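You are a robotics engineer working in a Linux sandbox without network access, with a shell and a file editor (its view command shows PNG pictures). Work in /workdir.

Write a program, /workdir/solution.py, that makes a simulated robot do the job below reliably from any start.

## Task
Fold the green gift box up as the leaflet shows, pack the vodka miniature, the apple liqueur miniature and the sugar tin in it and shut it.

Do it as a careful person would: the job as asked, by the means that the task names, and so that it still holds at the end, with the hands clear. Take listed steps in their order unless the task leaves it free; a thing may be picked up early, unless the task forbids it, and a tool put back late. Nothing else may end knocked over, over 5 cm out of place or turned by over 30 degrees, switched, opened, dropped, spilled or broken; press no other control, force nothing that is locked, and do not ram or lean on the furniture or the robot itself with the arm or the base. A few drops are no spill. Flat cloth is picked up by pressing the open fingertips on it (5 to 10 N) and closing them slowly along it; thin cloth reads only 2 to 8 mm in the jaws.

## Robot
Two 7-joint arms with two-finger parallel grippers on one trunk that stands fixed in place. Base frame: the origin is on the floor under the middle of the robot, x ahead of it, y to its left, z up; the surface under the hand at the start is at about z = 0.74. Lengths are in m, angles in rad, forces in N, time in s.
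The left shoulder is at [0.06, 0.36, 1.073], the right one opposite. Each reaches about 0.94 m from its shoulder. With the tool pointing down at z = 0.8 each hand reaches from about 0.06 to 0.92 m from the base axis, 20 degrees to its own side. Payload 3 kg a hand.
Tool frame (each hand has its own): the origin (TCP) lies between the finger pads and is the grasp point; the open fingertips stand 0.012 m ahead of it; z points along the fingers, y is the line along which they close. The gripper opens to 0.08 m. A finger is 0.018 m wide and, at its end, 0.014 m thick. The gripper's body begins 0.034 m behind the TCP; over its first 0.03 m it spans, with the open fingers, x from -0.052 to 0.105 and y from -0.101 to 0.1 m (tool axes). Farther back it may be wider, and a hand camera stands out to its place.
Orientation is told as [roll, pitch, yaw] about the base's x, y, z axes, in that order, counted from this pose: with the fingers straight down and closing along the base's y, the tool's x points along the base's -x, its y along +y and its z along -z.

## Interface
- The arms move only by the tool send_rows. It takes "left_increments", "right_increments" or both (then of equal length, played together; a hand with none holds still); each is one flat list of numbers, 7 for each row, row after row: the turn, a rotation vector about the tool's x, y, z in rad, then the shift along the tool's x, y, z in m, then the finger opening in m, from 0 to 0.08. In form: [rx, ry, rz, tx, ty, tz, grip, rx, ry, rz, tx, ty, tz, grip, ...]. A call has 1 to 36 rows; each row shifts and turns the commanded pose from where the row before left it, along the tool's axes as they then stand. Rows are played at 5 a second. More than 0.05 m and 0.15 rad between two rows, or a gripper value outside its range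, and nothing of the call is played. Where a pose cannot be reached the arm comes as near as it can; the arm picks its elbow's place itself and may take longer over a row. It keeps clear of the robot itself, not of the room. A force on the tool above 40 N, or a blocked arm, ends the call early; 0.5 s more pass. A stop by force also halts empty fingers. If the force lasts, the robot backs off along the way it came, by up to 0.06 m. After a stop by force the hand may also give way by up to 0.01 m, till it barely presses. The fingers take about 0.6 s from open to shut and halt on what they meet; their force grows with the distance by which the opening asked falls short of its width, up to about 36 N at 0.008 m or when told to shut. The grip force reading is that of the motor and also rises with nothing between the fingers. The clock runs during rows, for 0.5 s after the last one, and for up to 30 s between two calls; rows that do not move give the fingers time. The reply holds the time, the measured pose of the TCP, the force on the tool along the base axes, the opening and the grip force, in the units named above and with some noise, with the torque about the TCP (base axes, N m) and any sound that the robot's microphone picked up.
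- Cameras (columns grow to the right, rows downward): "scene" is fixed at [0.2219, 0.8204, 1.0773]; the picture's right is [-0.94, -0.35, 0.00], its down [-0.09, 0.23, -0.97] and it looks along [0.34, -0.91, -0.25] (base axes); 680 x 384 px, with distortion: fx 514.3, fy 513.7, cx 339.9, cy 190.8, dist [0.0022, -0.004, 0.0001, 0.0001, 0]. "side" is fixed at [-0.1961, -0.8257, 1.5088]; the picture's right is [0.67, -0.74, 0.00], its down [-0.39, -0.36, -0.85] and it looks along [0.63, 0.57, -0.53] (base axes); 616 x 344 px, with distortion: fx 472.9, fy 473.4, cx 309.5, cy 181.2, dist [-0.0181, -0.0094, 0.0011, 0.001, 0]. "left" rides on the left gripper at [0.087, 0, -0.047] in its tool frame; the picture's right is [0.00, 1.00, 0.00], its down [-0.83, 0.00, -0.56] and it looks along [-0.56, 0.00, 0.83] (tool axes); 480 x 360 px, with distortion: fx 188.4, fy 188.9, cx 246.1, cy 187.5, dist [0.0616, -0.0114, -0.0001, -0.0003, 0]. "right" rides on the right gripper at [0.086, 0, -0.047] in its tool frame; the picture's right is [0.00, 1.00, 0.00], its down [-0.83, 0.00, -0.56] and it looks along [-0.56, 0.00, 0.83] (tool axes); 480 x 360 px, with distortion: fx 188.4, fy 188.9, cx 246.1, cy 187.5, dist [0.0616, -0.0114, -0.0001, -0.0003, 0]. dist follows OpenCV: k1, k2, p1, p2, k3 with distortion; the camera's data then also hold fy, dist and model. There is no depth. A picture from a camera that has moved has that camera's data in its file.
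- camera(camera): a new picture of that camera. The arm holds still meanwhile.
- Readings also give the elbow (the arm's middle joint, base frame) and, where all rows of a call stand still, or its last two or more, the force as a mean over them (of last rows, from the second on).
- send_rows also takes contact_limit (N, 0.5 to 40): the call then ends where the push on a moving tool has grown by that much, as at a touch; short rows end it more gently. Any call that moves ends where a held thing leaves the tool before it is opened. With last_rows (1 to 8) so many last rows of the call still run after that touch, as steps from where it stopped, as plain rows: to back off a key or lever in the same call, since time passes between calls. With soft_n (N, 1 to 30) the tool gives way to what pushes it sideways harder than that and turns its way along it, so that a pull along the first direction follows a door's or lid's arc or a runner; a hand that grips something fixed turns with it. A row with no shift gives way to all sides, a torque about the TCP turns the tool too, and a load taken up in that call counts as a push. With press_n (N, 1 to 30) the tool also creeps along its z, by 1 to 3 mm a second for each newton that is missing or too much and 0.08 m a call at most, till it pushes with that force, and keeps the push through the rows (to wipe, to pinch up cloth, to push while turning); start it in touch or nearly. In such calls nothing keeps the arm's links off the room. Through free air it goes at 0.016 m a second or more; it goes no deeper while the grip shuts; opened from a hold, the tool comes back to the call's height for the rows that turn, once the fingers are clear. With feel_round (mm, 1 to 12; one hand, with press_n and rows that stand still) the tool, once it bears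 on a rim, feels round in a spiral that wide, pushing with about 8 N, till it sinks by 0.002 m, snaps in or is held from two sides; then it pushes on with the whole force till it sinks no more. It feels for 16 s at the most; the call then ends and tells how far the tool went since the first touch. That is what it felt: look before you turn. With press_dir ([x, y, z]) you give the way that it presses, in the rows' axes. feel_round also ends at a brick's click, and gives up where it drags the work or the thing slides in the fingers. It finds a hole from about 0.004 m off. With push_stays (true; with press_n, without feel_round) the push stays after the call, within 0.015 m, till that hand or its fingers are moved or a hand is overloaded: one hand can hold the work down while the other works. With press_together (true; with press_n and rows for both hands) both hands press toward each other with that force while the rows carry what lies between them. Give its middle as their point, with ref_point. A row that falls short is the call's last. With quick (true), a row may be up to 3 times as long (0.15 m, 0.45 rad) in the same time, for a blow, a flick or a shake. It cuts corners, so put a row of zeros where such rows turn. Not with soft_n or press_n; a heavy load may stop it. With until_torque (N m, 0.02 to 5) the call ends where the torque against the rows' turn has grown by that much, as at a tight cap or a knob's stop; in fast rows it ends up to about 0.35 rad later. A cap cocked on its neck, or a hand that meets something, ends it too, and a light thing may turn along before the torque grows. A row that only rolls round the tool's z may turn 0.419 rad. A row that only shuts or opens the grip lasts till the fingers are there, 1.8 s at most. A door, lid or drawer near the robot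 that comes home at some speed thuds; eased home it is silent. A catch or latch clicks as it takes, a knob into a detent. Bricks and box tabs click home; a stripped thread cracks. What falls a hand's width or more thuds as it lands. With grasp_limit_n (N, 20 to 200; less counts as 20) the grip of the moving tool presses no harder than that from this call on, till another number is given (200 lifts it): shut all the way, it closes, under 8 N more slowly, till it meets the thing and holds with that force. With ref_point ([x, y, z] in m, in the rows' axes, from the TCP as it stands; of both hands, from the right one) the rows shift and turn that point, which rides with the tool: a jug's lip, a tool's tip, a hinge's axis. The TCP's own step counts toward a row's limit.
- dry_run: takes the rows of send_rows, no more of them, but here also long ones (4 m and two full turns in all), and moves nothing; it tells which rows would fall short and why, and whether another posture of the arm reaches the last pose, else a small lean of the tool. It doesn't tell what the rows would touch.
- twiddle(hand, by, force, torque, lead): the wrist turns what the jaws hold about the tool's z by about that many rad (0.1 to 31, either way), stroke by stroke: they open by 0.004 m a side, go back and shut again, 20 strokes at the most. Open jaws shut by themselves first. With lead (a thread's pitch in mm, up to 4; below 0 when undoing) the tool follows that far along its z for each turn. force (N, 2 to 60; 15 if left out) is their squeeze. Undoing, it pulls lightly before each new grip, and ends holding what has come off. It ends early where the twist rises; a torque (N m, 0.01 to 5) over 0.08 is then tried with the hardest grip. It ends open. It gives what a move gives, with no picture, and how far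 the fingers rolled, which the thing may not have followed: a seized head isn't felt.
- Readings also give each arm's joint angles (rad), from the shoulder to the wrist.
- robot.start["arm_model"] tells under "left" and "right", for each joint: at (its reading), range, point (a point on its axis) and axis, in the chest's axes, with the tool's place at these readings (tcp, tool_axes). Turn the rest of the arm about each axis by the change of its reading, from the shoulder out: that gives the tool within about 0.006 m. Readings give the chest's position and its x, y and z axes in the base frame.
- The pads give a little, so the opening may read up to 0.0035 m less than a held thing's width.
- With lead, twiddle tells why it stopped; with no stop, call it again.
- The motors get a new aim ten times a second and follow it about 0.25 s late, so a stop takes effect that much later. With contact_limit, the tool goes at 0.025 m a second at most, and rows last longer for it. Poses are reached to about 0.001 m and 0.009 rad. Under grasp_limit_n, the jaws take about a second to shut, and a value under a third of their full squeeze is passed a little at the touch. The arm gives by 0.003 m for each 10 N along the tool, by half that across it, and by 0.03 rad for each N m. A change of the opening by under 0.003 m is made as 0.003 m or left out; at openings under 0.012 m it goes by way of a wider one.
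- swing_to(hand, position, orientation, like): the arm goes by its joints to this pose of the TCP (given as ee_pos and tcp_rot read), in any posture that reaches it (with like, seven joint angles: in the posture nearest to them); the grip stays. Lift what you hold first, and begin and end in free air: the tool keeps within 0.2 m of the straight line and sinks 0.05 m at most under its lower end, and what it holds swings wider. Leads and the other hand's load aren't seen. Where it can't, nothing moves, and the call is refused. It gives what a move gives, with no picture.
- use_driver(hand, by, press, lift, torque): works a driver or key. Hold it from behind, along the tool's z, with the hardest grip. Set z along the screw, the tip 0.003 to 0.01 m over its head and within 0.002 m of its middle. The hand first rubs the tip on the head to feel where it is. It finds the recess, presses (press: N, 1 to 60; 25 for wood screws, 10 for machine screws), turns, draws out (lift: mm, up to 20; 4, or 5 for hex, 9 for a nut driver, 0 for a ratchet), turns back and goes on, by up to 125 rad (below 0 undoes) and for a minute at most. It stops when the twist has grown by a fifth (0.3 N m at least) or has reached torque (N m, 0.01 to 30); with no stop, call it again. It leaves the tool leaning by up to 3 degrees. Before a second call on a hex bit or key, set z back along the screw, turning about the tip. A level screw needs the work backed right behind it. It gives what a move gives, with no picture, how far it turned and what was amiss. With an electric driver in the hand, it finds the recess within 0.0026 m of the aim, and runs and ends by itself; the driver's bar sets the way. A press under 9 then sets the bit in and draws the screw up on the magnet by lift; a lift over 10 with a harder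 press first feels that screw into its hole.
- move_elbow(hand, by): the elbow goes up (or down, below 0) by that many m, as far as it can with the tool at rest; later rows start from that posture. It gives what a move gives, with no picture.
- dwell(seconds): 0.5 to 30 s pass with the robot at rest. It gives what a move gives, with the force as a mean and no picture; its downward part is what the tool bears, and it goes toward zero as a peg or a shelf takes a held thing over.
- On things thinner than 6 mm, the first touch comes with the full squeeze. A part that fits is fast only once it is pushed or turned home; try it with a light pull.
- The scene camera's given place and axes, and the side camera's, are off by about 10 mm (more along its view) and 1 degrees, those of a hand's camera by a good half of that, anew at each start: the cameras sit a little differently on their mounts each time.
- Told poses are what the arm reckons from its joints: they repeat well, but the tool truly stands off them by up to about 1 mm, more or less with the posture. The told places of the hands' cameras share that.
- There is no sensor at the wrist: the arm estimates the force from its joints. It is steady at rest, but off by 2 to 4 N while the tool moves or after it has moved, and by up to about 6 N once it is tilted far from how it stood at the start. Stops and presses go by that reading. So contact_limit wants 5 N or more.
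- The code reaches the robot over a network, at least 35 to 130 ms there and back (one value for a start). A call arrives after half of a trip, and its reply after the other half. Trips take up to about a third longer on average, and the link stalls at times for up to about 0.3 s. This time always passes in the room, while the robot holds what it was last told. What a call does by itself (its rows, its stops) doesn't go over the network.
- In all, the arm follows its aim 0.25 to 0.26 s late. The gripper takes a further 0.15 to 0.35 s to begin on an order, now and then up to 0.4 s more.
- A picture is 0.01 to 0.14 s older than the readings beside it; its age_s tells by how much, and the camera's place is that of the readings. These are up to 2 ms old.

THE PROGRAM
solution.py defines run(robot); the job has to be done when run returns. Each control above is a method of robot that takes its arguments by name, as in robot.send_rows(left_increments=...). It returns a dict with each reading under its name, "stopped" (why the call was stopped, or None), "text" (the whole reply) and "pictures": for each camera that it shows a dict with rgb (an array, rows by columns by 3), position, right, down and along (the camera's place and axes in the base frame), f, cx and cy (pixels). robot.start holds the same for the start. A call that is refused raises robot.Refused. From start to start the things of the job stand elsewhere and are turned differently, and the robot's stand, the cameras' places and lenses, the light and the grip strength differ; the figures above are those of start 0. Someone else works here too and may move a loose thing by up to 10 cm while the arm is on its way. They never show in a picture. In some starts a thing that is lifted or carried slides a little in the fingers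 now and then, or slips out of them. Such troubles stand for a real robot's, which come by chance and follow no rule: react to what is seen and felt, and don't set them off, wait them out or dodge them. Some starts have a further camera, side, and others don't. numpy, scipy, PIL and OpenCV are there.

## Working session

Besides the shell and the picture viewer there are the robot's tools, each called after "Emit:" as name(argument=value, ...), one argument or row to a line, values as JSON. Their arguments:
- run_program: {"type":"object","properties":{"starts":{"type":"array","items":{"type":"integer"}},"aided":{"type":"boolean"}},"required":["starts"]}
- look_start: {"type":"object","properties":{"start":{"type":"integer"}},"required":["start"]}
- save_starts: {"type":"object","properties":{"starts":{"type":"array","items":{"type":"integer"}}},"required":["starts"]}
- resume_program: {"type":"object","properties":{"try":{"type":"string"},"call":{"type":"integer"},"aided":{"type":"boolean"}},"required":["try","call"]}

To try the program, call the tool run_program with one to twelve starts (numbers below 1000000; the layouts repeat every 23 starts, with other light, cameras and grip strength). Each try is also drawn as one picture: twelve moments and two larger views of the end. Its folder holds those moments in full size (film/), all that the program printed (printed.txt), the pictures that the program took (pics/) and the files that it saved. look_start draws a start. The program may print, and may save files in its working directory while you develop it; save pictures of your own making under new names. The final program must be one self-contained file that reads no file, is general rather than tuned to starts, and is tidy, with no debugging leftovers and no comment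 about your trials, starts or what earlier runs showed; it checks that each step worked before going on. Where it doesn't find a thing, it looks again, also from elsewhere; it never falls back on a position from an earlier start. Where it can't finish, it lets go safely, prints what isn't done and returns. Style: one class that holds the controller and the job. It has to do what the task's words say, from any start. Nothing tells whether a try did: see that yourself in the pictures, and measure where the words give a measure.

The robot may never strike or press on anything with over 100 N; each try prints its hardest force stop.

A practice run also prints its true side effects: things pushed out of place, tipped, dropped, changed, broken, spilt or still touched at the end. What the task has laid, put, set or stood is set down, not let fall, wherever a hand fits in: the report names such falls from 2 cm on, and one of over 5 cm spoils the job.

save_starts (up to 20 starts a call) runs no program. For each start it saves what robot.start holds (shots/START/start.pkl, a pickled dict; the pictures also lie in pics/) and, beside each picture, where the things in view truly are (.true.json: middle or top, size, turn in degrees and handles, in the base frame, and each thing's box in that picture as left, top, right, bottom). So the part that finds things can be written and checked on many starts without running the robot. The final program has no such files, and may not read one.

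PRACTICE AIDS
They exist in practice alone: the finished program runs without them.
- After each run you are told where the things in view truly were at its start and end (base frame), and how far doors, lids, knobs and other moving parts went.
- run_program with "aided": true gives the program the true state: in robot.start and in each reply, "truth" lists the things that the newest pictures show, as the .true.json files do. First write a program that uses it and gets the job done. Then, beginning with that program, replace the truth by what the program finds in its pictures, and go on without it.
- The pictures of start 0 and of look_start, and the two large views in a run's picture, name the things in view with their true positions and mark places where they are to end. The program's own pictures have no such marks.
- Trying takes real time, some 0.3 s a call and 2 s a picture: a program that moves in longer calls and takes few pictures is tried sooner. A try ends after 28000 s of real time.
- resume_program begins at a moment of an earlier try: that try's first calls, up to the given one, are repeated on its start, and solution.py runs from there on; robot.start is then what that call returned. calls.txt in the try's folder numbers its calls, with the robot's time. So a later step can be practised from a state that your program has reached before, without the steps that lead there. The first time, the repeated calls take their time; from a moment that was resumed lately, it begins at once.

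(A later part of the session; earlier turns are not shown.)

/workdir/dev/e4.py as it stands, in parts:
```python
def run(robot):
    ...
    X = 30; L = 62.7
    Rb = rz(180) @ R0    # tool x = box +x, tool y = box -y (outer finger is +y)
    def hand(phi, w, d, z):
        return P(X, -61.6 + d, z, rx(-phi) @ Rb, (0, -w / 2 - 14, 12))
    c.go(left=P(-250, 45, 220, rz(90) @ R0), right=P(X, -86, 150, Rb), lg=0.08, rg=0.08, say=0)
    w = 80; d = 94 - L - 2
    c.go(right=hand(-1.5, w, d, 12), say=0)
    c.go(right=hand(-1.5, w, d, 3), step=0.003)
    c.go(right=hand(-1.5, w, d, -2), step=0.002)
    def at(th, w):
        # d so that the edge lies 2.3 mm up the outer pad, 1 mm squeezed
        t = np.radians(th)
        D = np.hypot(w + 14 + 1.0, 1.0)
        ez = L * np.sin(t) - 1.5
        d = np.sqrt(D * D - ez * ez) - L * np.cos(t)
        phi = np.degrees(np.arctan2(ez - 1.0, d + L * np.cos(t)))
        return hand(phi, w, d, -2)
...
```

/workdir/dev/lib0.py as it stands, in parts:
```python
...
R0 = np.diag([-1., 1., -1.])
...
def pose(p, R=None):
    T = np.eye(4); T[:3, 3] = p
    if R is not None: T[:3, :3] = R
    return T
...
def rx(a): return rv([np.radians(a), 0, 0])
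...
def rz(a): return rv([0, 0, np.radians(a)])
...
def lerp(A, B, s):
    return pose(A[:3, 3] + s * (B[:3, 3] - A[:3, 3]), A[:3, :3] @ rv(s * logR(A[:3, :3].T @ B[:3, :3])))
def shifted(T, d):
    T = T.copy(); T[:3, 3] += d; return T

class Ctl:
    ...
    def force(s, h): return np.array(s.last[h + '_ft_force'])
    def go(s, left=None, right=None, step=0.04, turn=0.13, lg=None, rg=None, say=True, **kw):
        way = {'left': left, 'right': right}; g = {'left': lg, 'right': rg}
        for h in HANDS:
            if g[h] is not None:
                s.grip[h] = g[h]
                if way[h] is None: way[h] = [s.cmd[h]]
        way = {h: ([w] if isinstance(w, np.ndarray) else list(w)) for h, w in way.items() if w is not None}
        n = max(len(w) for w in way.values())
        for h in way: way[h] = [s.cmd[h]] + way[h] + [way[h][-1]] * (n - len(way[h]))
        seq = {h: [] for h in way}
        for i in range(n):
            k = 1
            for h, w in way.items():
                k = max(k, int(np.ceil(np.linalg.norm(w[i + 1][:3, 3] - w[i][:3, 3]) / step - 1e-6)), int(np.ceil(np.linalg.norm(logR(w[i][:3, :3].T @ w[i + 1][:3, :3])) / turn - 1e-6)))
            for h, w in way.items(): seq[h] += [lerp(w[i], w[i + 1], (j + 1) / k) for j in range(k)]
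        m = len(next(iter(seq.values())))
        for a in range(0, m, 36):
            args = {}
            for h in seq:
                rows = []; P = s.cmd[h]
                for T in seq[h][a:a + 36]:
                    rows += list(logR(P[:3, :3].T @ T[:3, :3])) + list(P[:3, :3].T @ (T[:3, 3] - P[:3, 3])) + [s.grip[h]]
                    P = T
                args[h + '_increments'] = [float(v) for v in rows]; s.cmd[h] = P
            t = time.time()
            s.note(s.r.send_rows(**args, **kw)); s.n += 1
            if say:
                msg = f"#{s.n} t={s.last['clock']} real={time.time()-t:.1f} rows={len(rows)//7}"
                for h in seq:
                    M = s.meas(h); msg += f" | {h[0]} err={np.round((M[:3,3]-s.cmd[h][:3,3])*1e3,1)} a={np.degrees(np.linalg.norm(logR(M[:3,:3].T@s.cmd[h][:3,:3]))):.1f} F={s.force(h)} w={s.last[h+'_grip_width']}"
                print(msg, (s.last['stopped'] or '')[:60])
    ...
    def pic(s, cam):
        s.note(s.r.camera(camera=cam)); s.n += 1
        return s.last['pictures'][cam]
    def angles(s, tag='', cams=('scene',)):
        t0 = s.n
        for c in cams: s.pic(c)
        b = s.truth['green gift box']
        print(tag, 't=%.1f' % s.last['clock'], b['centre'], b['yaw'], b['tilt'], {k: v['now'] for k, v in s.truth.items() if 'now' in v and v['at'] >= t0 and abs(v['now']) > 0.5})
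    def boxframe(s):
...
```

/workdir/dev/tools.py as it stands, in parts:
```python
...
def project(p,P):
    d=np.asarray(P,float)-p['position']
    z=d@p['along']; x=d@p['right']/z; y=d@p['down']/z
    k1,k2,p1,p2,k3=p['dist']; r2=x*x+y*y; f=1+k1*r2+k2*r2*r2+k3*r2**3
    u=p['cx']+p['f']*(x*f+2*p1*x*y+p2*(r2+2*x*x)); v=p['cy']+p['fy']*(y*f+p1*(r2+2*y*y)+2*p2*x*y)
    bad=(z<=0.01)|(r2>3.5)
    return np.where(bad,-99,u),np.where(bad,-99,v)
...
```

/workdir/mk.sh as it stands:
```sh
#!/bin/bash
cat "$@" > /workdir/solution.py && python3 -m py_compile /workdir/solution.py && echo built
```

```bash
cd /workdir; python3 - <<'E'
s=open('dev/lib0.py').read()
s=s.replace("""            if g[h] is not None:
                s.grip[h] = g[h]
""","""            if g[h] is not None:
                s.grip[h] = g[h] if np.isscalar(g[h]) else g[h][-1]
""")
s=s.replace("seq = {h: [] for h in way}","seq = {h: [] for h in way}; gs = {h: [] for h in way}")
s=s.replace("for h, w in way.items(): seq[h] += [lerp(w[i], w[i + 1], (j + 1) / k) for j in range(k)]","""for h, w in way.items():
                seq[h] += [lerp(w[i], w[i + 1], (j + 1) / k) for j in range(k)]
                gs[h] += [s.grip[h] if g[h] is None or np.isscalar(g[h]) else g[h][min(i, len(g[h]) - 1)]] * k""")
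s=s.replace("for T in seq[h][a:a + 36]:","for T, gg in zip(seq[h][a:a + 36], gs[h][a:a + 36]):").replace("+ [s.grip[h]]\n                    P = T","+ [gg]\n                    P = T")
s=s.replace(">0.014:",">0.02:")
open('dev/lib0.py','w').write(s)
s=open('dev/e4.py').read()
i=s.index("    c.go(right=hand(-1.5, w, d, -2)")
s=s[:i]+'''    c.go(right=hand(-0.5, w, d, -6), step=0.002)
    def at(th, w):
        t = np.radians(th)
        D = np.hypot(w + 14, 1.0)
        ez = L * np.sin(t) - 1.5
        d = np.sqrt(D * D - ez * ez) - L * np.cos(t)
        phi = np.degrees(np.arctan2(ez - 1.0, d + L * np.cos(t)))
        return hand(phi + 1.0, w, d, -7)
    c.go(right=[at(0, 77)] * 5, rg=0.070)
    c.angles('0 ' + str(c.last['right_gripper_force']))
    wf = lambda th: 77 - 0.4 * th
    for a0, a1 in ((0, 10), (10, 20), (20, 30), (30, 40)):
        ths = np.linspace(a0, a1, 11)[1:]
        c.go(right=[at(t, wf(t)) for t in ths], rg=[(wf(t + 2) - 7) / 1e3 for t in ths])
        c.angles(str(a1) + ' ' + str(c.last['right_gripper_force']))
    c.go(right=[c.cmd['right']] * 4, rg=0.08)
    c.angles('released')
'''
open('dev/e4.py','w').write(s)
E
./mk.sh dev/lib0.py dev/e4.py
```

```text
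built
```

Emit:
run_program(
  starts=[22],
  aided=true,
)

```text
start 22: the program ran to its end; ended at 23 s after 16 calls; force stops 1, the hardest at 43 N; side effects: gift box is still touched; picture: runs/015_start22/film.png
truly, at the start (base frame, m): green gift box middle [0.477, 0.067, 0.741], turned -93.0 degrees; vodka miniature middle [0.439, -0.247, 0.75], turned -108.0 degrees; green gift box inside top [0.481, 0.067, 0.743], turned -93.0 degrees; apple liqueur miniature middle [0.673, -0.192, 0.75], turned 126.0 degrees; sugar tin middle [0.775, 0.191, 0.749], turned -144.0 degrees; green gift box left lid wing middle [0.669, 0.171, 0.741], turned to 0.0 degrees (shut 90.0, open 0.0); green gift box left back ear middle [0.576, 0.189, 0.741], turned to 0.0 degrees (shut 90.0, open 0.0); green gift box lid middle [0.661, 0.056, 0.741], turned to -0.0 degrees (shut 90.0, open 0.0); green gift box back wall middle [0.57, 0.061, 0.741], turned to -0.0 degrees (shut 90.0, open 0.0); green gift box right inner wall middle [0.465, -0.137, 0.741], turned to 0.0 degrees (shut 90.0, open 0.0); green gift box left outer wall middle [0.485, 0.202, 0.741], turned to 0.0 degrees (shut 90.0, open 0.0); green gift box left wall top middle [0.487, 0.236, 0.741], turned to 0.0 degrees (shut 90.0, open 0.0); green gift box right back ear middle [0.561, -0.066, 0.741], turned to 0.0 degrees (shut 90.0, open 0.0); green gift box left inner wall middle [0.489, 0.271, 0.741], turned to 0.0 degrees (shut 90.0, open 0.0); green gift box right wall top middle [0.467, -0.103, 0.741], turned to 0.0 degrees (shut 90.0, open 0.0); green gift box tuck flap middle [0.749, 0.051, 0.741], turned to -0.0 degrees (shut 90.0, open 0.0)
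truly, at the end (base frame, m): green gift box middle [0.487, 0.07, 0.741], turned -93.0 degrees; vodka miniature middle [0.439, -0.247, 0.75], turned -108.0 degrees; green gift box inside top [0.491, 0.07, 0.743], turned -93.0 degrees; apple liqueur miniature middle [0.673, -0.192, 0.75], turned 126.0 degrees; sugar tin middle [0.775, 0.191, 0.749], turned -144.0 degrees; green gift box front wall middle [0.394, 0.075, 0.742], turned to 1.0 degrees (shut 90.0, open 0.0); green gift box right front ear middle [0.389, -0.052, 0.742], turned to 0.0 degrees (shut 90.0, open 0.0); green gift box right outer wall middle [0.48, -0.065, 0.742], turned to 0.0 degrees (shut 90.0, open 0.0); green gift box left front ear middle [0.402, 0.202, 0.742], turned to 0.1 degrees (shut 90.0, open 0.0); green gift box right wall top middle [0.478, -0.1, 0.742], turned to -0.0 degrees (shut 90.0, open 0.0); green gift box back wall middle [0.58, 0.065, 0.742], turned to 0.0 degrees (shut 90.0, open 0.0); green gift box left outer wall middle [0.494, 0.205, 0.742], turned to 0.0 degrees (shut 90.0, open 0.0); green gift box right inner wall middle [0.476, -0.134, 0.742], turned to -0.0 degrees (shut 90.0, open 0.0); green gift box right back ear middle [0.572, -0.062, 0.742], turned to 0.0 degrees (shut 90.0, open 0.0); green gift box left wall top middle [0.496, 0.24, 0.742], turned to -0.0 degrees (shut 90.0, open 0.0); green gift box left inner wall middle [0.498, 0.274, 0.742], turned to -0.0 degrees (shut 90.0, open 0.0)
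truly, parts that move: green gift box left lid wing turns from 90 (shut) to 0 (open) degrees: 0 at the start, 0 to 0 on the way, 0 at the end; green gift box left back ear turns from 90 (shut) to 0 (open) degrees: 0 at the start, 0 to 0.1 on the way, 0.1 at the end; green gift box lid turns from 90 (shut) to 0 (open) degrees: -0 at the start, -0 to -0 on the way, -0 at the end; green gift box back wall turns from 90 (shut) to 0 (open) degrees: -0 at the start, -0 to -0 on the way, 0 at the end; green gift box right inner wall turns from 90 (shut) to 0 (open) degrees: 0 at the start, 0 to 0 on the way, -0 at the end; green gift box left outer wall turns from 90 (shut) to 0 (open) degrees: 0 at the start, 0 to 0.1 on the way, 0 at the end; green gift box left wall top turns from 90 (shut) to 0 (open) degrees: 0 at the start, 0 to 0 on the way, -0 at the end; green gift box right back ear turns from 90 (shut) to 0 (open) degrees: 0 at the start, 0 to 0 on the way, 0 at the end
#3 t=5.5 real=1.6 rows=3 | r err=[ 0.3 -0.2  0.4] a=0.2 F=[ 0.5 -0.9  0.4] w=0.0798 
#4 t=7.0 real=3.1 rows=5 | r err=[0.9 0.2 8. ] a=1.1 F=[-4.4 -3.2 19. ] w=0.079 
#5 t=9.1 real=4.1 rows=5 | r err=[1.4 0.9 9.3] a=1.1 F=[-3.8 -6.5 22.9] w=0.0749 
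0 10.0 t=9.1 [0.479, 0.068, 0.741] -94.0 0 {}
#7 t=10.9 real=4.2 rows=10 | r err=[1.8 0.7 4.9] a=6.1 F=[ 0.   1.3 -0.7] w=0.0703 stopped in row 6 (right hand): the force on the tool passed 
10 0.1 t=10.9 [0.486, 0.067, 0.742] -93.0 0 {'front wall': 1.0}
#9 t=13.7 real=7.2 rows=10 | r err=[3.8 1.6 6.9] a=1.1 F=[ 2.1 -4.2 14.5] w=0.0623 
20 0.1 t=13.7 [0.482, 0.068, 0.741] -93.0 0 {'front wall': 1.0}
#11 t=16.8 real=4.9 rows=10 | r err=[3.6 1.5 6.4] a=1.2 F=[ 3.6  1.9 12. ] w=0.0559 
30 0.1 t=16.8 [0.479, 0.068, 0.741] -93.0 0 {'front wall': 1.0}
#13 t=19.9 real=5.0 rows=10 | r err=[4.  1.8 5.7] a=0.9 F=[ 2.8  0.6 13. ] w=0.0521 
40 0.0 t=19.9 [0.477, 0.068, 0.741] -93.0 0 {'front wall': 1.0}
#15 t=22.7 real=5.8 rows=4 | r err=[ 3.3  4.  12. ] a=1.9 F=[-5.2  2.2 11.6] w=0.0768 
released t=22.7 [0.487, 0.07, 0.741] -93.0 0 {'front wall': 1.0}
```

```bash
cd /workdir
python3 - <<'E'
import sys; sys.path.insert(0,'dev')
from tools import *
import pickle
out=[]
for s in (22,0,20):
    d=pickle.load(open(f'shots/{s}/start.pkl','rb'))
    ys=np.arange(650,-650,-2.2);xs=np.arange(1100,-100,-2.2)
    Y,X=np.meshgrid(ys,xs)
    P=np.stack([X/1e3,Y/1e3,X*0+0.74],-1)
    p=d['pictures']['scene']
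    u,v=project(p,P)
    im=cv2.remap(p['rgb'][:,:,::-1].copy(),u.astype('f'),v.astype('f'),cv2.INTER_CUBIC)
    for x in range(0,1100,100): cv2.line(im,(0,int((1100-x)/2.2)),(2000,int((1100-x)/2.2)),(0,0,160),1); cv2.putText(im,str(x),(0,int((1100-x)/2.2)),0,0.45,(0,255,255),1)
    for y in range(-600,601,200): cv2.line(im,(int((650-y)/2.2),0),(int((650-y)/2.2),2000),(0,0,160),1); cv2.putText(im,str(y),(int((650-y)/2.2),12),0,0.45,(0,255,255),1)
    out.append(im)
cv2.imwrite('v/m.png',np.hstack(out))
E
```

```text
(no output)
```

View /workdir/v/m.png

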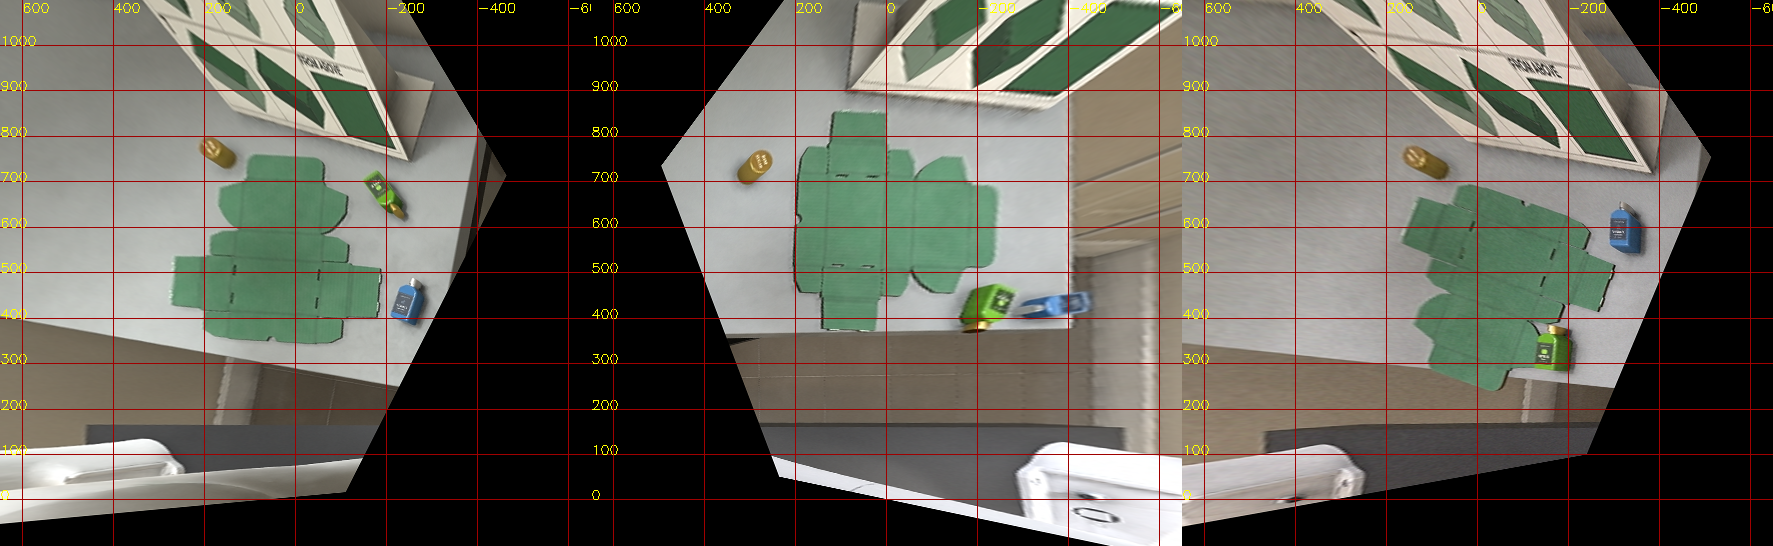

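```bash
cd /workdir
cat > dev/e5.py <<'E'
def run(robot):
    c = Ctl(robot)
    B = c.boxframe()
    def P(x, y, z, R, pt=(0, 0, 12)):
        return B @ pose(np.array([x, y, z]) / 1e3 - R @ (np.array(pt) / 1e3), R)
    RL = rx(-15) @ rz(-90) @ R0
    Rb = rz(180) @ R0    # tool x = box +x, tool y = box -y (outer finger is +y)
    X = 80
    c.go(left=P(-130, 45, 180, R0), right=P(250, -145, 200, Rb), lg=0.08, rg=0.04, say=0)
    c.go(left=P(-50, 35, 80, RL), say=0)
    c.go(left=P(-50, 35, 8, RL), say=0)
    c.go(left=[c.cmd['left']] * 6, press_n=6)
    c.go(left=P(-50, -5, 3.5, RL), step=0.008)
    c.go(left=[c.cmd['left']] * 8, press_n=16, push_stays=True)
    c.angles('dragged'); B = c.boxframe()
    def hand(lean, th, r, off, w=40):
        t = np.radians(th)
        return P(X, -61.6 - r * np.cos(t) + off * np.sin(t), 1.5 + r * np.sin(t) + off * np.cos(t), rx(lean) @ Rb, (0, w / 2, 12))
    c.go(right=hand(55, 0, 85, 40), say=0)
    c.go(right=[hand(55, 0, 85, -16), hand(55, 0, 50, -16)], step=0.02)
    def under(th):
        # wall's edge rests on the lower pad 14 mm from the tip
        t = np.radians(th)
        return P(X, -61.6 - 62.7 * np.cos(t), 62.7 * np.sin(t), rx(55) @ Rb, (0, 20, -2))
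    for a0, a1 in ((-3, 5), (5, 10), (10, 20), (20, 35)):
        c.go(right=[under(a) for a in np.linspace(a0, a1, 4)[1:]] + [under(a1)] * 2)
        c.angles(f"{a1} {c.force('left')} {c.last['right_torque']}")
    for a in (20, 10, -3):
        c.go(right=under(a), step=0.01, say=0)
        c.angles(f"back {a} {c.force('left')} {c.force('right')}")
    c.go(right=[under(a) for a in range(0, 36, 5)], say=0)
E
./mk.sh dev/lib0.py dev/e5.py
```

```text
built
```

Emit:
run_program(
  starts=[13],
  aided=true,
)

```text
start 13: the program ran to its end; ended at 28 s after 24 calls; force stops 9, the hardest at 64 N; side effects: gift box is still touched; picture: runs/016_start13/film.png
truly, at the start (base frame, m): green gift box middle [0.52, 0.038, 0.741], turned -85.0 degrees; vodka miniature middle [0.398, -0.221, 0.75], turned 159.0 degrees; green gift box inside top [0.524, 0.039, 0.743], turned -85.0 degrees; apple liqueur miniature middle [0.674, -0.24, 0.75], turned 70.0 degrees; sugar tin middle [0.62, 0.308, 0.749], turned 48.0 degrees; green gift box left back ear middle [0.6, 0.174, 0.741], turned to 0.0 degrees (shut 90.0, open 0.0); green gift box left outer wall middle [0.508, 0.173, 0.741], turned to 0.0 degrees (shut 90.0, open 0.0); green gift box left wall top middle [0.504, 0.207, 0.741], turned to 0.0 degrees (shut 90.0, open 0.0); green gift box left inner wall middle [0.501, 0.241, 0.741], turned to 0.0 degrees (shut 90.0, open 0.0); green gift box left lid wing middle [0.694, 0.17, 0.741], turned to 0.0 degrees (shut 90.0, open 0.0); green gift box back wall middle [0.613, 0.047, 0.741], turned to -0.0 degrees (shut 90.0, open 0.0); green gift box lid middle [0.704, 0.055, 0.741], turned to -0.0 degrees (shut 90.0, open 0.0); green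 gift box left front ear middle [0.417, 0.157, 0.741], turned to -0.0 degrees (shut 90.0, open 0.0); green gift box right inner wall middle [0.539, -0.165, 0.741], turned to 0.0 degrees (shut 90.0, open 0.0); green gift box right wall top middle [0.536, -0.131, 0.741], turned to 0.0 degrees (shut 90.0, open 0.0); green gift box front wall middle [0.428, 0.03, 0.741], turned to 0.0 degrees (shut 90.0, open 0.0)
truly, at the end (base frame, m): green gift box middle [0.495, 0.034, 0.741], turned -83.0 degrees; vodka miniature middle [0.398, -0.221, 0.75], turned 159.0 degrees; green gift box inside top [0.499, 0.034, 0.743], turned -83.0 degrees; apple liqueur miniature middle [0.674, -0.24, 0.75], turned 70.0 degrees; sugar tin middle [0.62, 0.308, 0.749], turned 48.0 degrees; green gift box right front ear middle [0.42, -0.104, 0.742], turned to 0.0 degrees (shut 90.0, open 0.0); green gift box back wall middle [0.587, 0.045, 0.741], turned to -0.0 degrees (shut 90.0, open 0.0); green gift box front wall middle [0.403, 0.022, 0.742], turned to 0.0 degrees (shut 90.0, open 0.0); green gift box left outer wall middle [0.478, 0.168, 0.742], turned to 0.0 degrees (shut 90.0, open 0.0); green gift box left back ear middle [0.57, 0.172, 0.742], turned to 0.0 degrees (shut 90.0, open 0.0); green gift box left wall top middle [0.473, 0.202, 0.742], turned to -0.0 degrees (shut 90.0, open 0.0); green gift box left front ear middle [0.388, 0.148, 0.742], turned to 0.0 degrees (shut 90.0, open 0.0); green gift box right outer wall middle [0.512, -0.1, 0.742], turned to 0.0 degrees (shut 90.0, open 0.0); green gift box left inner wall middle [0.469, 0.236, 0.742], turned to -0.0 degrees (shut 90.0, open 0.0); green gift box right wall top middle [0.516, -0.135, 0.742], turned to 0.0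 degrees (shut 90.0, open 0.0); green gift box lid middle [0.678, 0.057, 0.742], turned to 0.0 degrees (shut 90.0, open 0.0)
truly, parts that move: green gift box left back ear turns from 90 (shut) to 0 (open) degrees: 0 at the start, 0 to 0 on the way, 0 at the end; green gift box left outer wall turns from 90 (shut) to 0 (open) degrees: 0 at the start, 0 to 0 on the way, 0 at the end; green gift box left wall top turns from 90 (shut) to 0 (open) degrees: 0 at the start, 0 to 0 on the way, -0 at the end; green gift box left inner wall turns from 90 (shut) to 0 (open) degrees: 0 at the start, 0 to 0 on the way, -0 at the end; green gift box left lid wing turns from 90 (shut) to 0 (open) degrees: 0 at the start, 0 to 0 on the way, 0 at the end; green gift box back wall turns from 90 (shut) to 0 (open) degrees: -0 at the start, -0 to -0 on the way, -0 at the end; green gift box lid turns from 90 (shut) to 0 (open) degrees: -0 at the start, -0 to -0 on the way, 0 at the end; green gift box left front ear turns from 90 (shut) to 0 (open) degrees: -0 at the start, -0 to -0 on the way, 0 at the end
#4 t=9.1 real=3.6 rows=6 | l err=[-0.2 -0.4 -2.7] a=0.1 F=[0.  1.2 5.9] w=0.08 
#5 t=10.7 real=7.0 rows=5 | l err=[ 1.8 -0.   2. ] a=0.4 F=[3.3 0.1 9. ] w=0.08 
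#6 t=12.8 real=3.7 rows=8 | l err=[ 1.7 -0.   1.7] a=0.5 F=[ 3.8  2.  15.7] w=0.08 
dragged t=12.8 [0.494, 0.034, 0.741] -83.0 0 {}
#9 t=18.9 real=4.9 rows=5 | r err=[-25.1  -3.2   1.4] a=2.6 F=[-5.1  1.1  1.4] w=0.0402 stopped in row 5 (right hand): the force on the tool passed 
#10 t=19.9 real=3.3 rows=5 | r err=[-24.1  -2.8  -9.8] a=2.7 F=[-5.   1.4 -0.2] w=0.0406 stopped in row 3 (right hand): the force on the tool passed 
5 [-0.6 -0.2  4.5] [-0.15, 0.22, 0.01] t=19.9 [0.494, 0.034, 0.741] -83.0 0 {}
#12 t=21.0 real=3.0 rows=5 | r err=[-24.3  -2.3 -13.8] a=3.6 F=[-8.7  1.6 -3.4] w=0.041 stopped in row 3 (right hand): the force on the tool passed 
10 [-0.6 -0.3  4.8] [-0.04, 0.09, -0.03] t=21.0 [0.494, 0.034, 0.741] -83.0 0 {}
#14 t=22.1 real=2.2 rows=5 | r err=[-25.1  -0.6 -21.4] a=3.1 F=[-0.1  2.2 -0.8] w=0.0491 stopped in row 2 (right hand): the force on the tool passed 
20 [-0.3 -0.6  0.6] [-0.19, 0.01, -0.09] t=22.1 [0.494, 0.034, 0.742] -83.0 0 {}
#16 t=23.1 real=2.0 rows=5 | r err=[-32.2  -1.5 -34.2] a=4.0 F=[ 0.9  0.8 -0.4] w=0.0495 stopped in row 2 (right hand): the force on the tool passed 
35 [-0.2  0.   0.6] [-0.04, -0.03, -0.02] t=23.1 [0.494, 0.034, 0.742] -83.0 0 {}
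back 20 [-0.3 -0.7 -0.3] [-3.3  1.5 -2.5] t=24.6 [0.494, 0.034, 0.741] -83.0 0 {}
back 10 [-0.3 -0.7  1. ] [ 1.4  1.1 -0.1] t=26.0 [0.495, 0.034, 0.742] -83.0 0 {}
back -3 [ 0.1 -0.5  0.2] [-2.9  2.9  2.2] t=27.3 [0.495, 0.034, 0.742] -83.0 0 {}
```

```bash
cd /workdir; python3 - <<'E'
s=open('dev/lib0.py').read()
s=s.replace("            for h in seq:\n                if not s.last['stopped'] and","            if s.last['stopped'] and 'passed' in s.last['stopped']:\n                print(s.last['stopped']); s.angles('STOP'); raise SystemExit('force')\n            for h in seq:\n                if not s.last['stopped'] and")
open('dev/lib0.py','w').write(s)
s=open('dev/e5.py').read()
s=s.replace("    c.go(left=P(-50, -5, 3.5, RL), step=0.008)\n","    c.go(left=P(-50, -25, 3.5, RL), step=0.004)\n    c.angles('dragged'); B = c.boxframe()\n    c.go(left=shifted(c.cmd['left'], [0, 0, 0.01]), say=0)\n    c.go(left=P(-50, 35, 8, RL), say=0)\n")
open('dev/e5.py','w').write(s)
E
./mk.sh dev/lib0.py dev/e5.py
```

```text
built
```

Emit:
run_program(
  starts=[13],
  aided=true,
)

```text
start 13: the program crashed; ended at 32 s after 26 calls; force stops 1, the hardest at 63 N; side effects: gift box is still touched; gift box front is still touched; picture: runs/017_start13/film.png
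truly, at the start (base frame, m): green gift box middle [0.52, 0.038, 0.741], turned -85.0 degrees; vodka miniature middle [0.398, -0.221, 0.75], turned 159.0 degrees; green gift box inside top [0.524, 0.039, 0.743], turned -85.0 degrees; apple liqueur miniature middle [0.674, -0.24, 0.75], turned 70.0 degrees; sugar tin middle [0.62, 0.308, 0.749], turned 48.0 degrees; green gift box left back ear middle [0.6, 0.174, 0.741], turned to 0.0 degrees (shut 90.0, open 0.0); green gift box left outer wall middle [0.508, 0.173, 0.741], turned to 0.0 degrees (shut 90.0, open 0.0); green gift box left wall top middle [0.504, 0.207, 0.741], turned to 0.0 degrees (shut 90.0, open 0.0); green gift box left inner wall middle [0.501, 0.241, 0.741], turned to 0.0 degrees (shut 90.0, open 0.0); green gift box left lid wing middle [0.694, 0.17, 0.741], turned to 0.0 degrees (shut 90.0, open 0.0); green gift box back wall middle [0.613, 0.047, 0.741], turned to -0.0 degrees (shut 90.0, open 0.0); green gift box lid middle [0.704, 0.055, 0.741], turned to -0.0 degrees (shut 90.0, open 0.0); green gift box left front ear middle [0.417, 0.157, 0.741], turned to -0.0 degrees (shut 90.0, open 0.0); green gift box right inner wall middle [0.539, -0.165, 0.741], turned to 0.0 degrees (shut 90.0, open 0.0); green gift box right wall top middle [0.536, -0.131, 0.741], turned to 0.0 degrees (shut 90.0, open 0.0); green gift box front wall middle [0.428, 0.03, 0.741], turned to 0.0 degrees (shut 90.0, open 0.0)
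truly, at the end (base frame, m): green gift box middle [0.478, 0.03, 0.747], turned -82.0 degrees; vodka miniature middle [0.398, -0.221, 0.75], turned 159.0 degrees; green gift box inside top [0.482, 0.031, 0.748], turned -82.0 degrees; apple liqueur miniature middle [0.674, -0.24, 0.75], turned 70.0 degrees; sugar tin middle [0.62, 0.308, 0.749], turned 48.0 degrees; green gift box right front ear middle [0.406, -0.109, 0.756], turned to 0.0 degrees (shut 90.0, open 0.0); green gift box back wall middle [0.57, 0.043, 0.742], turned to 4.8 degrees (shut 90.0, open 0.0); green gift box front wall middle [0.387, 0.017, 0.756], turned to 3.4 degrees (shut 90.0, open 0.0); green gift box left outer wall middle [0.459, 0.164, 0.747], turned to 0.8 degrees (shut 90.0, open 0.0); green gift box left back ear middle [0.55, 0.169, 0.742], turned to 0.1 degrees (shut 90.0, open 0.0); green gift box left wall top middle [0.454, 0.198, 0.748], turned to 0.0 degrees (shut 90.0, open 0.0); green gift box right outer wall middle [0.497, -0.104, 0.747], turned to 0.4 degrees (shut 90.0, open 0.0); green gift box right wall top middle [0.502, -0.138, 0.747], turned to -0.0 degrees (shut 90.0, open 0.0); green gift box left front ear middle [0.37, 0.143, 0.756], turned to 0.0 degrees (shut 90.0, open 0.0); green gift box lid middle [0.66, 0.056, 0.742], turned to 0.3 degrees (shut 90.0, open 0.0); green gift box left inner wall middle [0.449, 0.232, 0.748], turned to -0.0 degrees (shut 90.0, open 0.0)
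truly, parts that move: green gift box left back ear turns from 90 (shut) to 0 (open) degrees: 0 at the start, 0 to 0.1 on the way, 0.1 at the end; green gift box left outer wall turns from 90 (shut) to 0 (open) degrees: 0 at the start, 0 to 1.5 on the way, 0.8 at the end; green gift box left wall top turns from 90 (shut) to 0 (open) degrees: 0 at the start, 0 to 0 on the way, 0 at the end; green gift box left inner wall turns from 90 (shut) to 0 (open) degrees: 0 at the start, 0 to 0 on the way, -0 at the end; green gift box left lid wing turns from 90 (shut) to 0 (open) degrees: 0 at the start, 0 to 0 on the way, 0 at the end; green gift box back wall turns from 90 (shut) to 0 (open) degrees: -0 at the start, -0 to 7.5 on the way, 4.8 at the end; green gift box lid turns from 90 (shut) to 0 (open) degrees: -0 at the start, -0 to 0.4 on the way, 0.3 at the end; green gift box left front ear turns from 90 (shut) to 0 (open) degrees: -0 at the start, -0 to -0 on the way, 0 at the end
#4 t=9.1 real=3.1 rows=6 | l err=[-0.1 -0.2 -2.6] a=0.1 F=[0.  1.3 6. ] w=0.08 
#5 t=12.7 real=10.8 rows=15 | l err=[ 2.8 -1.1  1.9] a=0.5 F=[ 5.3  1.7 13.3] w=0.08 
dragged t=12.7 [0.475, 0.031, 0.741] -83.0 0 {}
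#9 t=16.5 real=5.7 rows=8 | l err=[-0.3 -0.9 -2.7] a=0.3 F=[-3.1  4.1 17.3] w=0.08 
dragged t=16.5 [0.474, 0.031, 0.741] -83.0 0 {}
#12 t=22.4 real=4.2 rows=5 | r err=[-5.  -1.3  0. ] a=0.7 F=[-12.8   0.6   1. ] w=0.0406 
#13 t=24.0 real=4.8 rows=5 | r err=[-3.8 -0.4 -3.3] a=0.8 F=[ -9.6   3.6 -10.2] w=0.0417 
5 [-2.6  3.5 17. ] [0.04, 0.12, -0.13] t=24.0 [0.474, 0.031, 0.741] -83.0 0 {}
#15 t=25.6 real=4.2 rows=5 | r err=[-4.4 -1.  -2.3] a=0.8 F=[-10.    3.4  -9.8] w=0.0413 
10 [-2.1  1.3 16.8] [0.15, -0.03, -0.13] t=25.6 [0.474, 0.031, 0.742] -83.0 0 {'front wall': 3.9}
#17 t=27.2 real=3.3 rows=5 | r err=[-0.8 -1.8 -0.7] a=0.4 F=[-5.2 -1.3 -2.1] w=0.0406 
20 [ 0.4  0.6 17.2] [-0.01, -0.08, -0.05] t=27.2 [0.476, 0.03, 0.745] -82.0 3 {'left outer wall': 0.6, 'back wall': 3.3, 'front wall': 7.8}
#19 t=28.9 real=4.7 rows=5 | r err=[-1.  -1.5 -1. ] a=0.4 F=[-3.2  0.5 -2.6] w=0.0406 
35 [ 1.2 -0.1 15.7] [-0.31, -0.1, -0.03] t=28.9 [0.477, 0.03, 0.75] -82.0 8 {'left outer wall': 1.5, 'back wall': 7.5, 'front wall': 10.8}
back 20 [-0.8  0.1 16.9] [ 0.1  0.4 -2.6] t=29.9 [0.476, 0.03, 0.746] -82.0 4 {'left outer wall': 1.0, 'back wall': 4.1, 'front wall': 7.3}
back 10 [ 0.1  0.4 15.7] [ 2.3 -3.3 26.4] t=31.0 [0.476, 0.03, 0.745] -82.0 4 {'left outer wall': 0.9, 'back wall': 3.5, 'front wall': 7.3}
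stopped in row 2 (right hand): the force on the tool passed its limit at 63 N (the readings are from after the stop); the commanded pose is now the measured one
STOP t=32.0 [0.478, 0.03, 0.746] -82.0 5 {'left outer wall': 0.9, 'back wall': 4.5, 'front wall': 3.4}
force
```

```bash
cd /workdir
cat > dev/e5.py <<'E'
def run(robot):
    c = Ctl(robot)
    c.angles('a'); B = c.boxframe()
    def P(x, y, z, R, pt=(0, 0, 12)):
        return B @ pose(np.array([x, y, z]) / 1e3 - R @ (np.array(pt) / 1e3), R)
    RL = rx(-15) @ rz(-90) @ R0
    Rb = rz(180) @ R0    # tool x = box +x, tool y = box -y (outer finger is +y)
    X = 85
    c.go(left=shifted(c.cmd['left'], [-0.025, 0, 0]), step=0.004)
    c.go(left=shifted(c.cmd['left'], [0, 0, 0.012]), say=0)
    c.angles('dragged'); B = c.boxframe()
    c.go(left=P(-55, 0, 8, RL), say=0)
    c.go(left=[c.cmd['left']] * 8, press_n=16, push_stays=True)
    def hand(lean, th, r, off, w=40):
        t = np.radians(th)
        return P(X, -61.6 - r * np.cos(t) + off * np.sin(t), 1.5 + r * np.sin(t) + off * np.cos(t), rx(lean) @ Rb, (0, w / 2, 12))
    c.go(right=hand(55, 0, 85, 40), say=0)
    c.go(right=[hand(55, 0, 85, -14), hand(55, 0, 51, -14)], step=0.02)
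    def under(th):
        t = np.radians(th)
        return P(X, -61.6 - 62.7 * np.cos(t), 62.7 * np.sin(t), rx(55) @ Rb, (0, 20, -2))
    for a0, a1 in ((-3, 10), (10, 20), (20, 35)):
        c.go(right=[under(a) for a in np.linspace(a0, a1, 4)[1:]] + [under(a1)] * 2)
        c.angles(f"{a1} {c.force('left')} {c.last['right_torque']}")
    for a in (20, 10, 0):
        c.go(right=under(a), step=0.01, say=0)
        c.angles(f"back {a} {c.force('left')} {c.force('right')}")
    c.go(right=[under(a) for a in range(0, 36, 5)], say=0)
E
./mk.sh dev/lib0.py dev/e5.py
```

```text
built
```

Emit:
resume_program(
  try="017_start13",
  call=5,
  aided=true,
)

```text
start 13: the program ran to its end; ended at 35 s after 21 calls; force stops 0; side effects: gift box is still touched; gift box front is still touched; gift box left side is still touched; picture: runs/018_start13/film.png
truly, at the start (base frame, m): green gift box middle [0.52, 0.038, 0.741], turned -85.0 degrees; vodka miniature middle [0.398, -0.221, 0.75], turned 159.0 degrees; green gift box inside top [0.524, 0.039, 0.743], turned -85.0 degrees; apple liqueur miniature middle [0.674, -0.24, 0.75], turned 70.0 degrees; sugar tin middle [0.62, 0.308, 0.749], turned 48.0 degrees; green gift box left back ear middle [0.6, 0.174, 0.741], turned to 0.0 degrees (shut 90.0, open 0.0); green gift box left outer wall middle [0.508, 0.173, 0.741], turned to 0.0 degrees (shut 90.0, open 0.0); green gift box left wall top middle [0.504, 0.207, 0.741], turned to 0.0 degrees (shut 90.0, open 0.0); green gift box left inner wall middle [0.501, 0.241, 0.741], turned to 0.0 degrees (shut 90.0, open 0.0); green gift box left lid wing middle [0.694, 0.17, 0.741], turned to 0.0 degrees (shut 90.0, open 0.0); green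 gift box back wall middle [0.613, 0.047, 0.741], turned to -0.0 degrees (shut 90.0, open 0.0); green gift box lid middle [0.704, 0.055, 0.741], turned to -0.0 degrees (shut 90.0, open 0.0); green gift box left front ear middle [0.417, 0.157, 0.741], turned to -0.0 degrees (shut 90.0, open 0.0); green gift box right inner wall middle [0.539, -0.165, 0.741], turned to 0.0 degrees (shut 90.0, open 0.0); green gift box right wall top middle [0.536, -0.131, 0.741], turned to 0.0 degrees (shut 90.0, open 0.0); green gift box front wall middle [0.428, 0.03, 0.741], turned to 0.0 degrees (shut 90.0, open 0.0)
truly, at the end (base frame, m): green gift box middle [0.452, 0.03, 0.742], turned -81.0 degrees; vodka miniature middle [0.394, -0.223, 0.75], turned 163.0 degrees; green gift box inside top [0.456, 0.03, 0.743], turned -81.0 degrees; apple liqueur miniature middle [0.674, -0.24, 0.75], turned 70.0 degrees; sugar tin middle [0.62, 0.308, 0.749], turned 48.0 degrees; green gift box right front ear middle [0.386, -0.11, 0.758], turned to 0.0 degrees (shut 90.0, open 0.0); green gift box left outer wall middle [0.43, 0.163, 0.742], turned to 0.0 degrees (shut 90.0, open 0.0); green gift box front wall middle [0.365, 0.016, 0.759], turned to 33.6 degrees (shut 90.0, open 0.0); green gift box back wall middle [0.544, 0.044, 0.741], turned to 0.0 degrees (shut 90.0, open 0.0); green gift box left back ear middle [0.522, 0.17, 0.742], turned to 0.0 degrees (shut 90.0, open 0.0); green gift box left front ear middle [0.346, 0.142, 0.758], turned to 0.0 degrees (shut 90.0, open 0.0); green gift box left wall top middle [0.425, 0.197, 0.742], turned to 0.0 degrees (shut 90.0, open 0.0); green gift box right outer wall middle [0.473, -0.104, 0.742], turned to 0.0 degrees (shut 90.0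, open 0.0); green gift box right wall top middle [0.479, -0.138, 0.742], turned to -0.0 degrees (shut 90.0, open 0.0); green gift box left inner wall middle [0.419, 0.231, 0.742], turned to -0.0 degrees (shut 90.0, open 0.0); green gift box right inner wall middle [0.484, -0.172, 0.742], turned to -0.0 degrees (shut 90.0, open 0.0)
truly, parts that move: green gift box left back ear turns from 90 (shut) to 0 (open) degrees: 0 at the start, 0 to 0 on the way, 0 at the end; green gift box left outer wall turns from 90 (shut) to 0 (open) degrees: 0 at the start, 0 to 0 on the way, 0 at the end; green gift box left wall top turns from 90 (shut) to 0 (open) degrees: 0 at the start, 0 to 0 on the way, 0 at the end; green gift box left inner wall turns from 90 (shut) to 0 (open) degrees: 0 at the start, 0 to 0 on the way, -0 at the end; green gift box left lid wing turns from 90 (shut) to 0 (open) degrees: 0 at the start, 0 to 0 on the way, 0 at the end; green gift box back wall turns from 90 (shut) to 0 (open) degrees: -0 at the start, -0 to -0 on the way, 0 at the end; green gift box lid turns from 90 (shut) to 0 (open) degrees: -0 at the start, -0 to -0 on the way, -0 at the end; green gift box left front ear turns from 90 (shut) to 0 (open) degrees: -0 at the start, -0 to -0 on the way, 0 at the end
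a t=12.7 [0.475, 0.031, 0.741] -83.0 0 {}
#2 t=14.7 real=8.3 rows=7 | l err=[-0.5  0.4  0.3] a=0.1 F=[ 3.7 -0.2 10.1] w=0.08 
dragged t=15.5 [0.453, 0.03, 0.742] -82.0 0 {}
#6 t=18.5 real=5.1 rows=8 | l err=[-2.2  0.4 -2.6] a=0.2 F=[ 1.   1.8 16.2] w=0.08 
#8 t=25.1 real=4.7 rows=5 | r err=[-0.8  0.2  0.1] a=0.2 F=[-0.2  1.9 -0.8] w=0.0402 
#9 t=26.7 real=3.0 rows=5 | r err=[-0.9 -0.1 -0.5] a=0.2 F=[-0.8  1.3 -3.1] w=0.0402 
10 [ 1.1  1.5 16.2] [-0.07, -0.11, -0.07] t=26.7 [0.451, 0.03, 0.741] -81.0 0 {'front wall': 9.3}
#11 t=28.4 real=3.6 rows=5 | r err=[-1.1 -0.5 -1.1] a=0.3 F=[-0.8 -1.3 -5. ] w=0.0406 
20 [ 1.5  1.3 16.1] [-0.29, -0.03, -0.06] t=28.4 [0.452, 0.03, 0.742] -81.0 0 {'front wall': 18.4}
#13 t=30.0 real=2.9 rows=5 | r err=[-1.4 -0.5 -0.8] a=0.3 F=[-2.4 -2.4 -2.4] w=0.0406 
35 [ 1.8  0.9 15.9] [-0.13, 0.1, 0.02] t=30.0 [0.452, 0.03, 0.742] -81.0 0 {'front wall': 33.6}
back 20 [ 1.7  0.8 15.8] [ 1.2  1.  -1. ] t=31.1 [0.452, 0.03, 0.741] -81.0 0 {'front wall': 19.5}
back 10 [ 1.9  0.7 15.8] [2.1 0.2 2.5] t=32.1 [0.452, 0.03, 0.741] -81.0 0 {'front wall': 13.8}
back 0 [ 1.9  0.8 15.5] [-0.9  1.   2.5] t=33.1 [0.452, 0.03, 0.741] -81.0 0 {'front wall': 13.8}
```

```bash
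cd /workdir
cat > dev/e6.py <<'E'
def run(robot):
    c = Ctl(robot)
    B = pose([0.4517, 0.030, 0.74], rz(-81.3))
    def P(x, y, z, R, pt=(0, 0, 12)):
        return B @ pose(np.array([x, y, z]) / 1e3 - R @ (np.array(pt) / 1e3), R)
    Rb = rz(180) @ R0
    X = 85; c.grip['right'] = 0.04
    def hand(th, r=50, off=-1.5, w=40, lean=55):
        t = np.radians(th)
        return P(X, -61.6 - r * np.cos(t) + off * np.sin(t), 1.5 + r * np.sin(t) + off * np.cos(t), rx(lean) @ Rb, (0, w / 2, 12))
    a0 = 35
    for a1 in (60, 90, 105, 118):
        c.go(right=[hand(a) for a in np.linspace(a0, a1, 10)], say=0)
        c.angles(f"{a1} {c.force('left')} {c.force('right')}")
        a0 = a1 - 45
        c.go(right=[hand(a) for a in np.linspace(a1, a0, 6)], say=0)
        c.angles(f"back")
    for i in range(3):
        c.r.dwell(seconds=20); c.angles('wait')
E
./mk.sh dev/lib0.py dev/e6.py; tail -2 runs/018_start13/calls.txt
```

```text
built
25 33.2 s camera
26 35.4 s send_rows
```

Emit:
resume_program(
  try="018_start13",
  call=26,
  aided=true,
)

```text
start 13: the program ran to its end; ended at 115 s after 22 calls; force stops 0; side effects: gift box is still touched; gift box front is still touched; gift box left side is still touched; picture: runs/019_start13/film.png
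truly, at the start (base frame, m): green gift box middle [0.52, 0.038, 0.741], turned -85.0 degrees; vodka miniature middle [0.398, -0.221, 0.75], turned 159.0 degrees; green gift box inside top [0.524, 0.039, 0.743], turned -85.0 degrees; apple liqueur miniature middle [0.674, -0.24, 0.75], turned 70.0 degrees; sugar tin middle [0.62, 0.308, 0.749], turned 48.0 degrees; green gift box left back ear middle [0.6, 0.174, 0.741], turned to 0.0 degrees (shut 90.0, open 0.0); green gift box left outer wall middle [0.508, 0.173, 0.741], turned to 0.0 degrees (shut 90.0, open 0.0); green gift box left wall top middle [0.504, 0.207, 0.741], turned to 0.0 degrees (shut 90.0, open 0.0); green gift box left inner wall middle [0.501, 0.241, 0.741], turned to 0.0 degrees (shut 90.0, open 0.0); green gift box left lid wing middle [0.694, 0.17, 0.741], turned to 0.0 degrees (shut 90.0, open 0.0); green gift box back wall middle [0.613, 0.047, 0.741], turned to -0.0 degrees (shut 90.0, open 0.0); green gift box lid middle [0.704, 0.055, 0.741], turned to -0.0 degrees (shut 90.0, open 0.0); green gift box left front ear middle [0.417, 0.157, 0.741], turned to -0.0 degrees (shut 90.0, open 0.0); green gift box right inner wall middle [0.539, -0.165, 0.741], turned to 0.0 degrees (shut 90.0, open 0.0); green gift box right wall top middle [0.536, -0.131, 0.741], turned to 0.0 degrees (shut 90.0, open 0.0); green gift box front wall middle [0.428, 0.03, 0.741], turned to 0.0 degrees (shut 90.0, open 0.0)
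truly, at the end (base frame, m): green gift box middle [0.452, 0.03, 0.741], turned -81.0 degrees; vodka miniature middle [0.394, -0.223, 0.75], turned 163.0 degrees; green gift box inside top [0.456, 0.03, 0.743], turned -81.0 degrees; apple liqueur miniature middle [0.674, -0.24, 0.75], turned 70.0 degrees; sugar tin middle [0.62, 0.308, 0.749], turned 48.0 degrees; green gift box right front ear middle [0.403, -0.108, 0.77], turned to 0.0 degrees (shut 90.0, open 0.0); green gift box left outer wall middle [0.43, 0.163, 0.742], turned to 0.0 degrees (shut 90.0, open 0.0); green gift box front wall middle [0.382, 0.018, 0.771], turned to 72.5 degrees (shut 90.0, open 0.0); green gift box left front ear middle [0.362, 0.144, 0.77], turned to 0.0 degrees (shut 90.0, open 0.0); green gift box back wall middle [0.544, 0.045, 0.741], turned to 0.0 degrees (shut 90.0, open 0.0); green gift box left back ear middle [0.522, 0.17, 0.742], turned to 0.4 degrees (shut 90.0, open 0.0); green gift box left wall top middle [0.424, 0.197, 0.742], turned to -0.0 degrees (shut 90.0, open 0.0); green gift box right outer wall middle [0.474, -0.104, 0.741], turned to -0.0 degrees (shut 90.0, open 0.0); green gift box right wall top middle [0.48, -0.138, 0.741], turned to 0.0 degrees (shut 90.0, open 0.0); green gift box left inner wall middle [0.419, 0.231, 0.742], turned to -0.0 degrees (shut 90.0, open 0.0); green gift box right inner wall middle [0.486, -0.172, 0.741], turned to -0.0 degrees (shut 90.0, open 0.0)
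truly, parts that move: green gift box left back ear turns from 90 (shut) to 0 (open) degrees: 0 at the start, 0 to 0.4 on the way, 0.4 at the end; green gift box left outer wall turns from 90 (shut) to 0 (open) degrees: 0 at the start, 0 to 0.4 on the way, 0 at the end; green gift box left wall top turns from 90 (shut) to 0 (open) degrees: 0 at the start, 0 to 0 on the way, -0 at the end; green gift box left inner wall turns from 90 (shut) to 0 (open) degrees: 0 at the start, 0 to 0 on the way, -0 at the end; green gift box left lid wing turns from 90 (shut) to 0 (open) degrees: 0 at the start, 0 to 0 on the way, 0 at the end; green gift box back wall turns from 90 (shut) to 0 (open) degrees: -0 at the start, -0 to 0.2 on the way, 0 at the end; green gift box lid turns from 90 (shut) to 0 (open) degrees: -0 at the start, -0 to -0 on the way, -0 at the end; green gift box left front ear turns from 90 (shut) to 0 (open) degrees: -0 at the start, -0 to -0 on the way, 0 at the end
60 [ 3.4 -1.2 14.8] [-4.7  1.8 -6.9] t=38.0 [0.453, 0.029, 0.742] -80.0 0 {'front wall': 57.5}
back t=39.8 [0.452, 0.03, 0.741] -81.0 0 {'front wall': 26.3}
90 [ 3.8 -0.8 14.8] [-5.2  0.3 -2.2] t=42.5 [0.452, 0.029, 0.741] -81.0 0 {'front wall': 88.0}
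back t=44.3 [0.452, 0.029, 0.741] -81.0 0 {'front wall': 45.8}
105 [ 3.8 -0.2 15. ] [-4.2  2.5  2.2] t=46.9 [0.452, 0.029, 0.741] -81.0 0 {'front wall': 103.1}
back t=48.8 [0.452, 0.029, 0.741] -81.0 0 {'front wall': 60.2}
118 [ 3.6 -0.6 15.2] [-3.7 -2.2  2.8] t=51.4 [0.452, 0.029, 0.741] -81.0 0 {'front wall': 116.0}
back t=53.3 [0.452, 0.029, 0.741] -81.0 0 {'front wall': 72.3}
wait t=53.3 [0.452, 0.03, 0.741] -81.0 0 {'front wall': 72.5}
wait t=53.3 [0.452, 0.03, 0.741] -81.0 0 {'front wall': 72.5}
wait t=53.3 [0.452, 0.03, 0.741] -81.0 0 {'front wall': 72.5}
```

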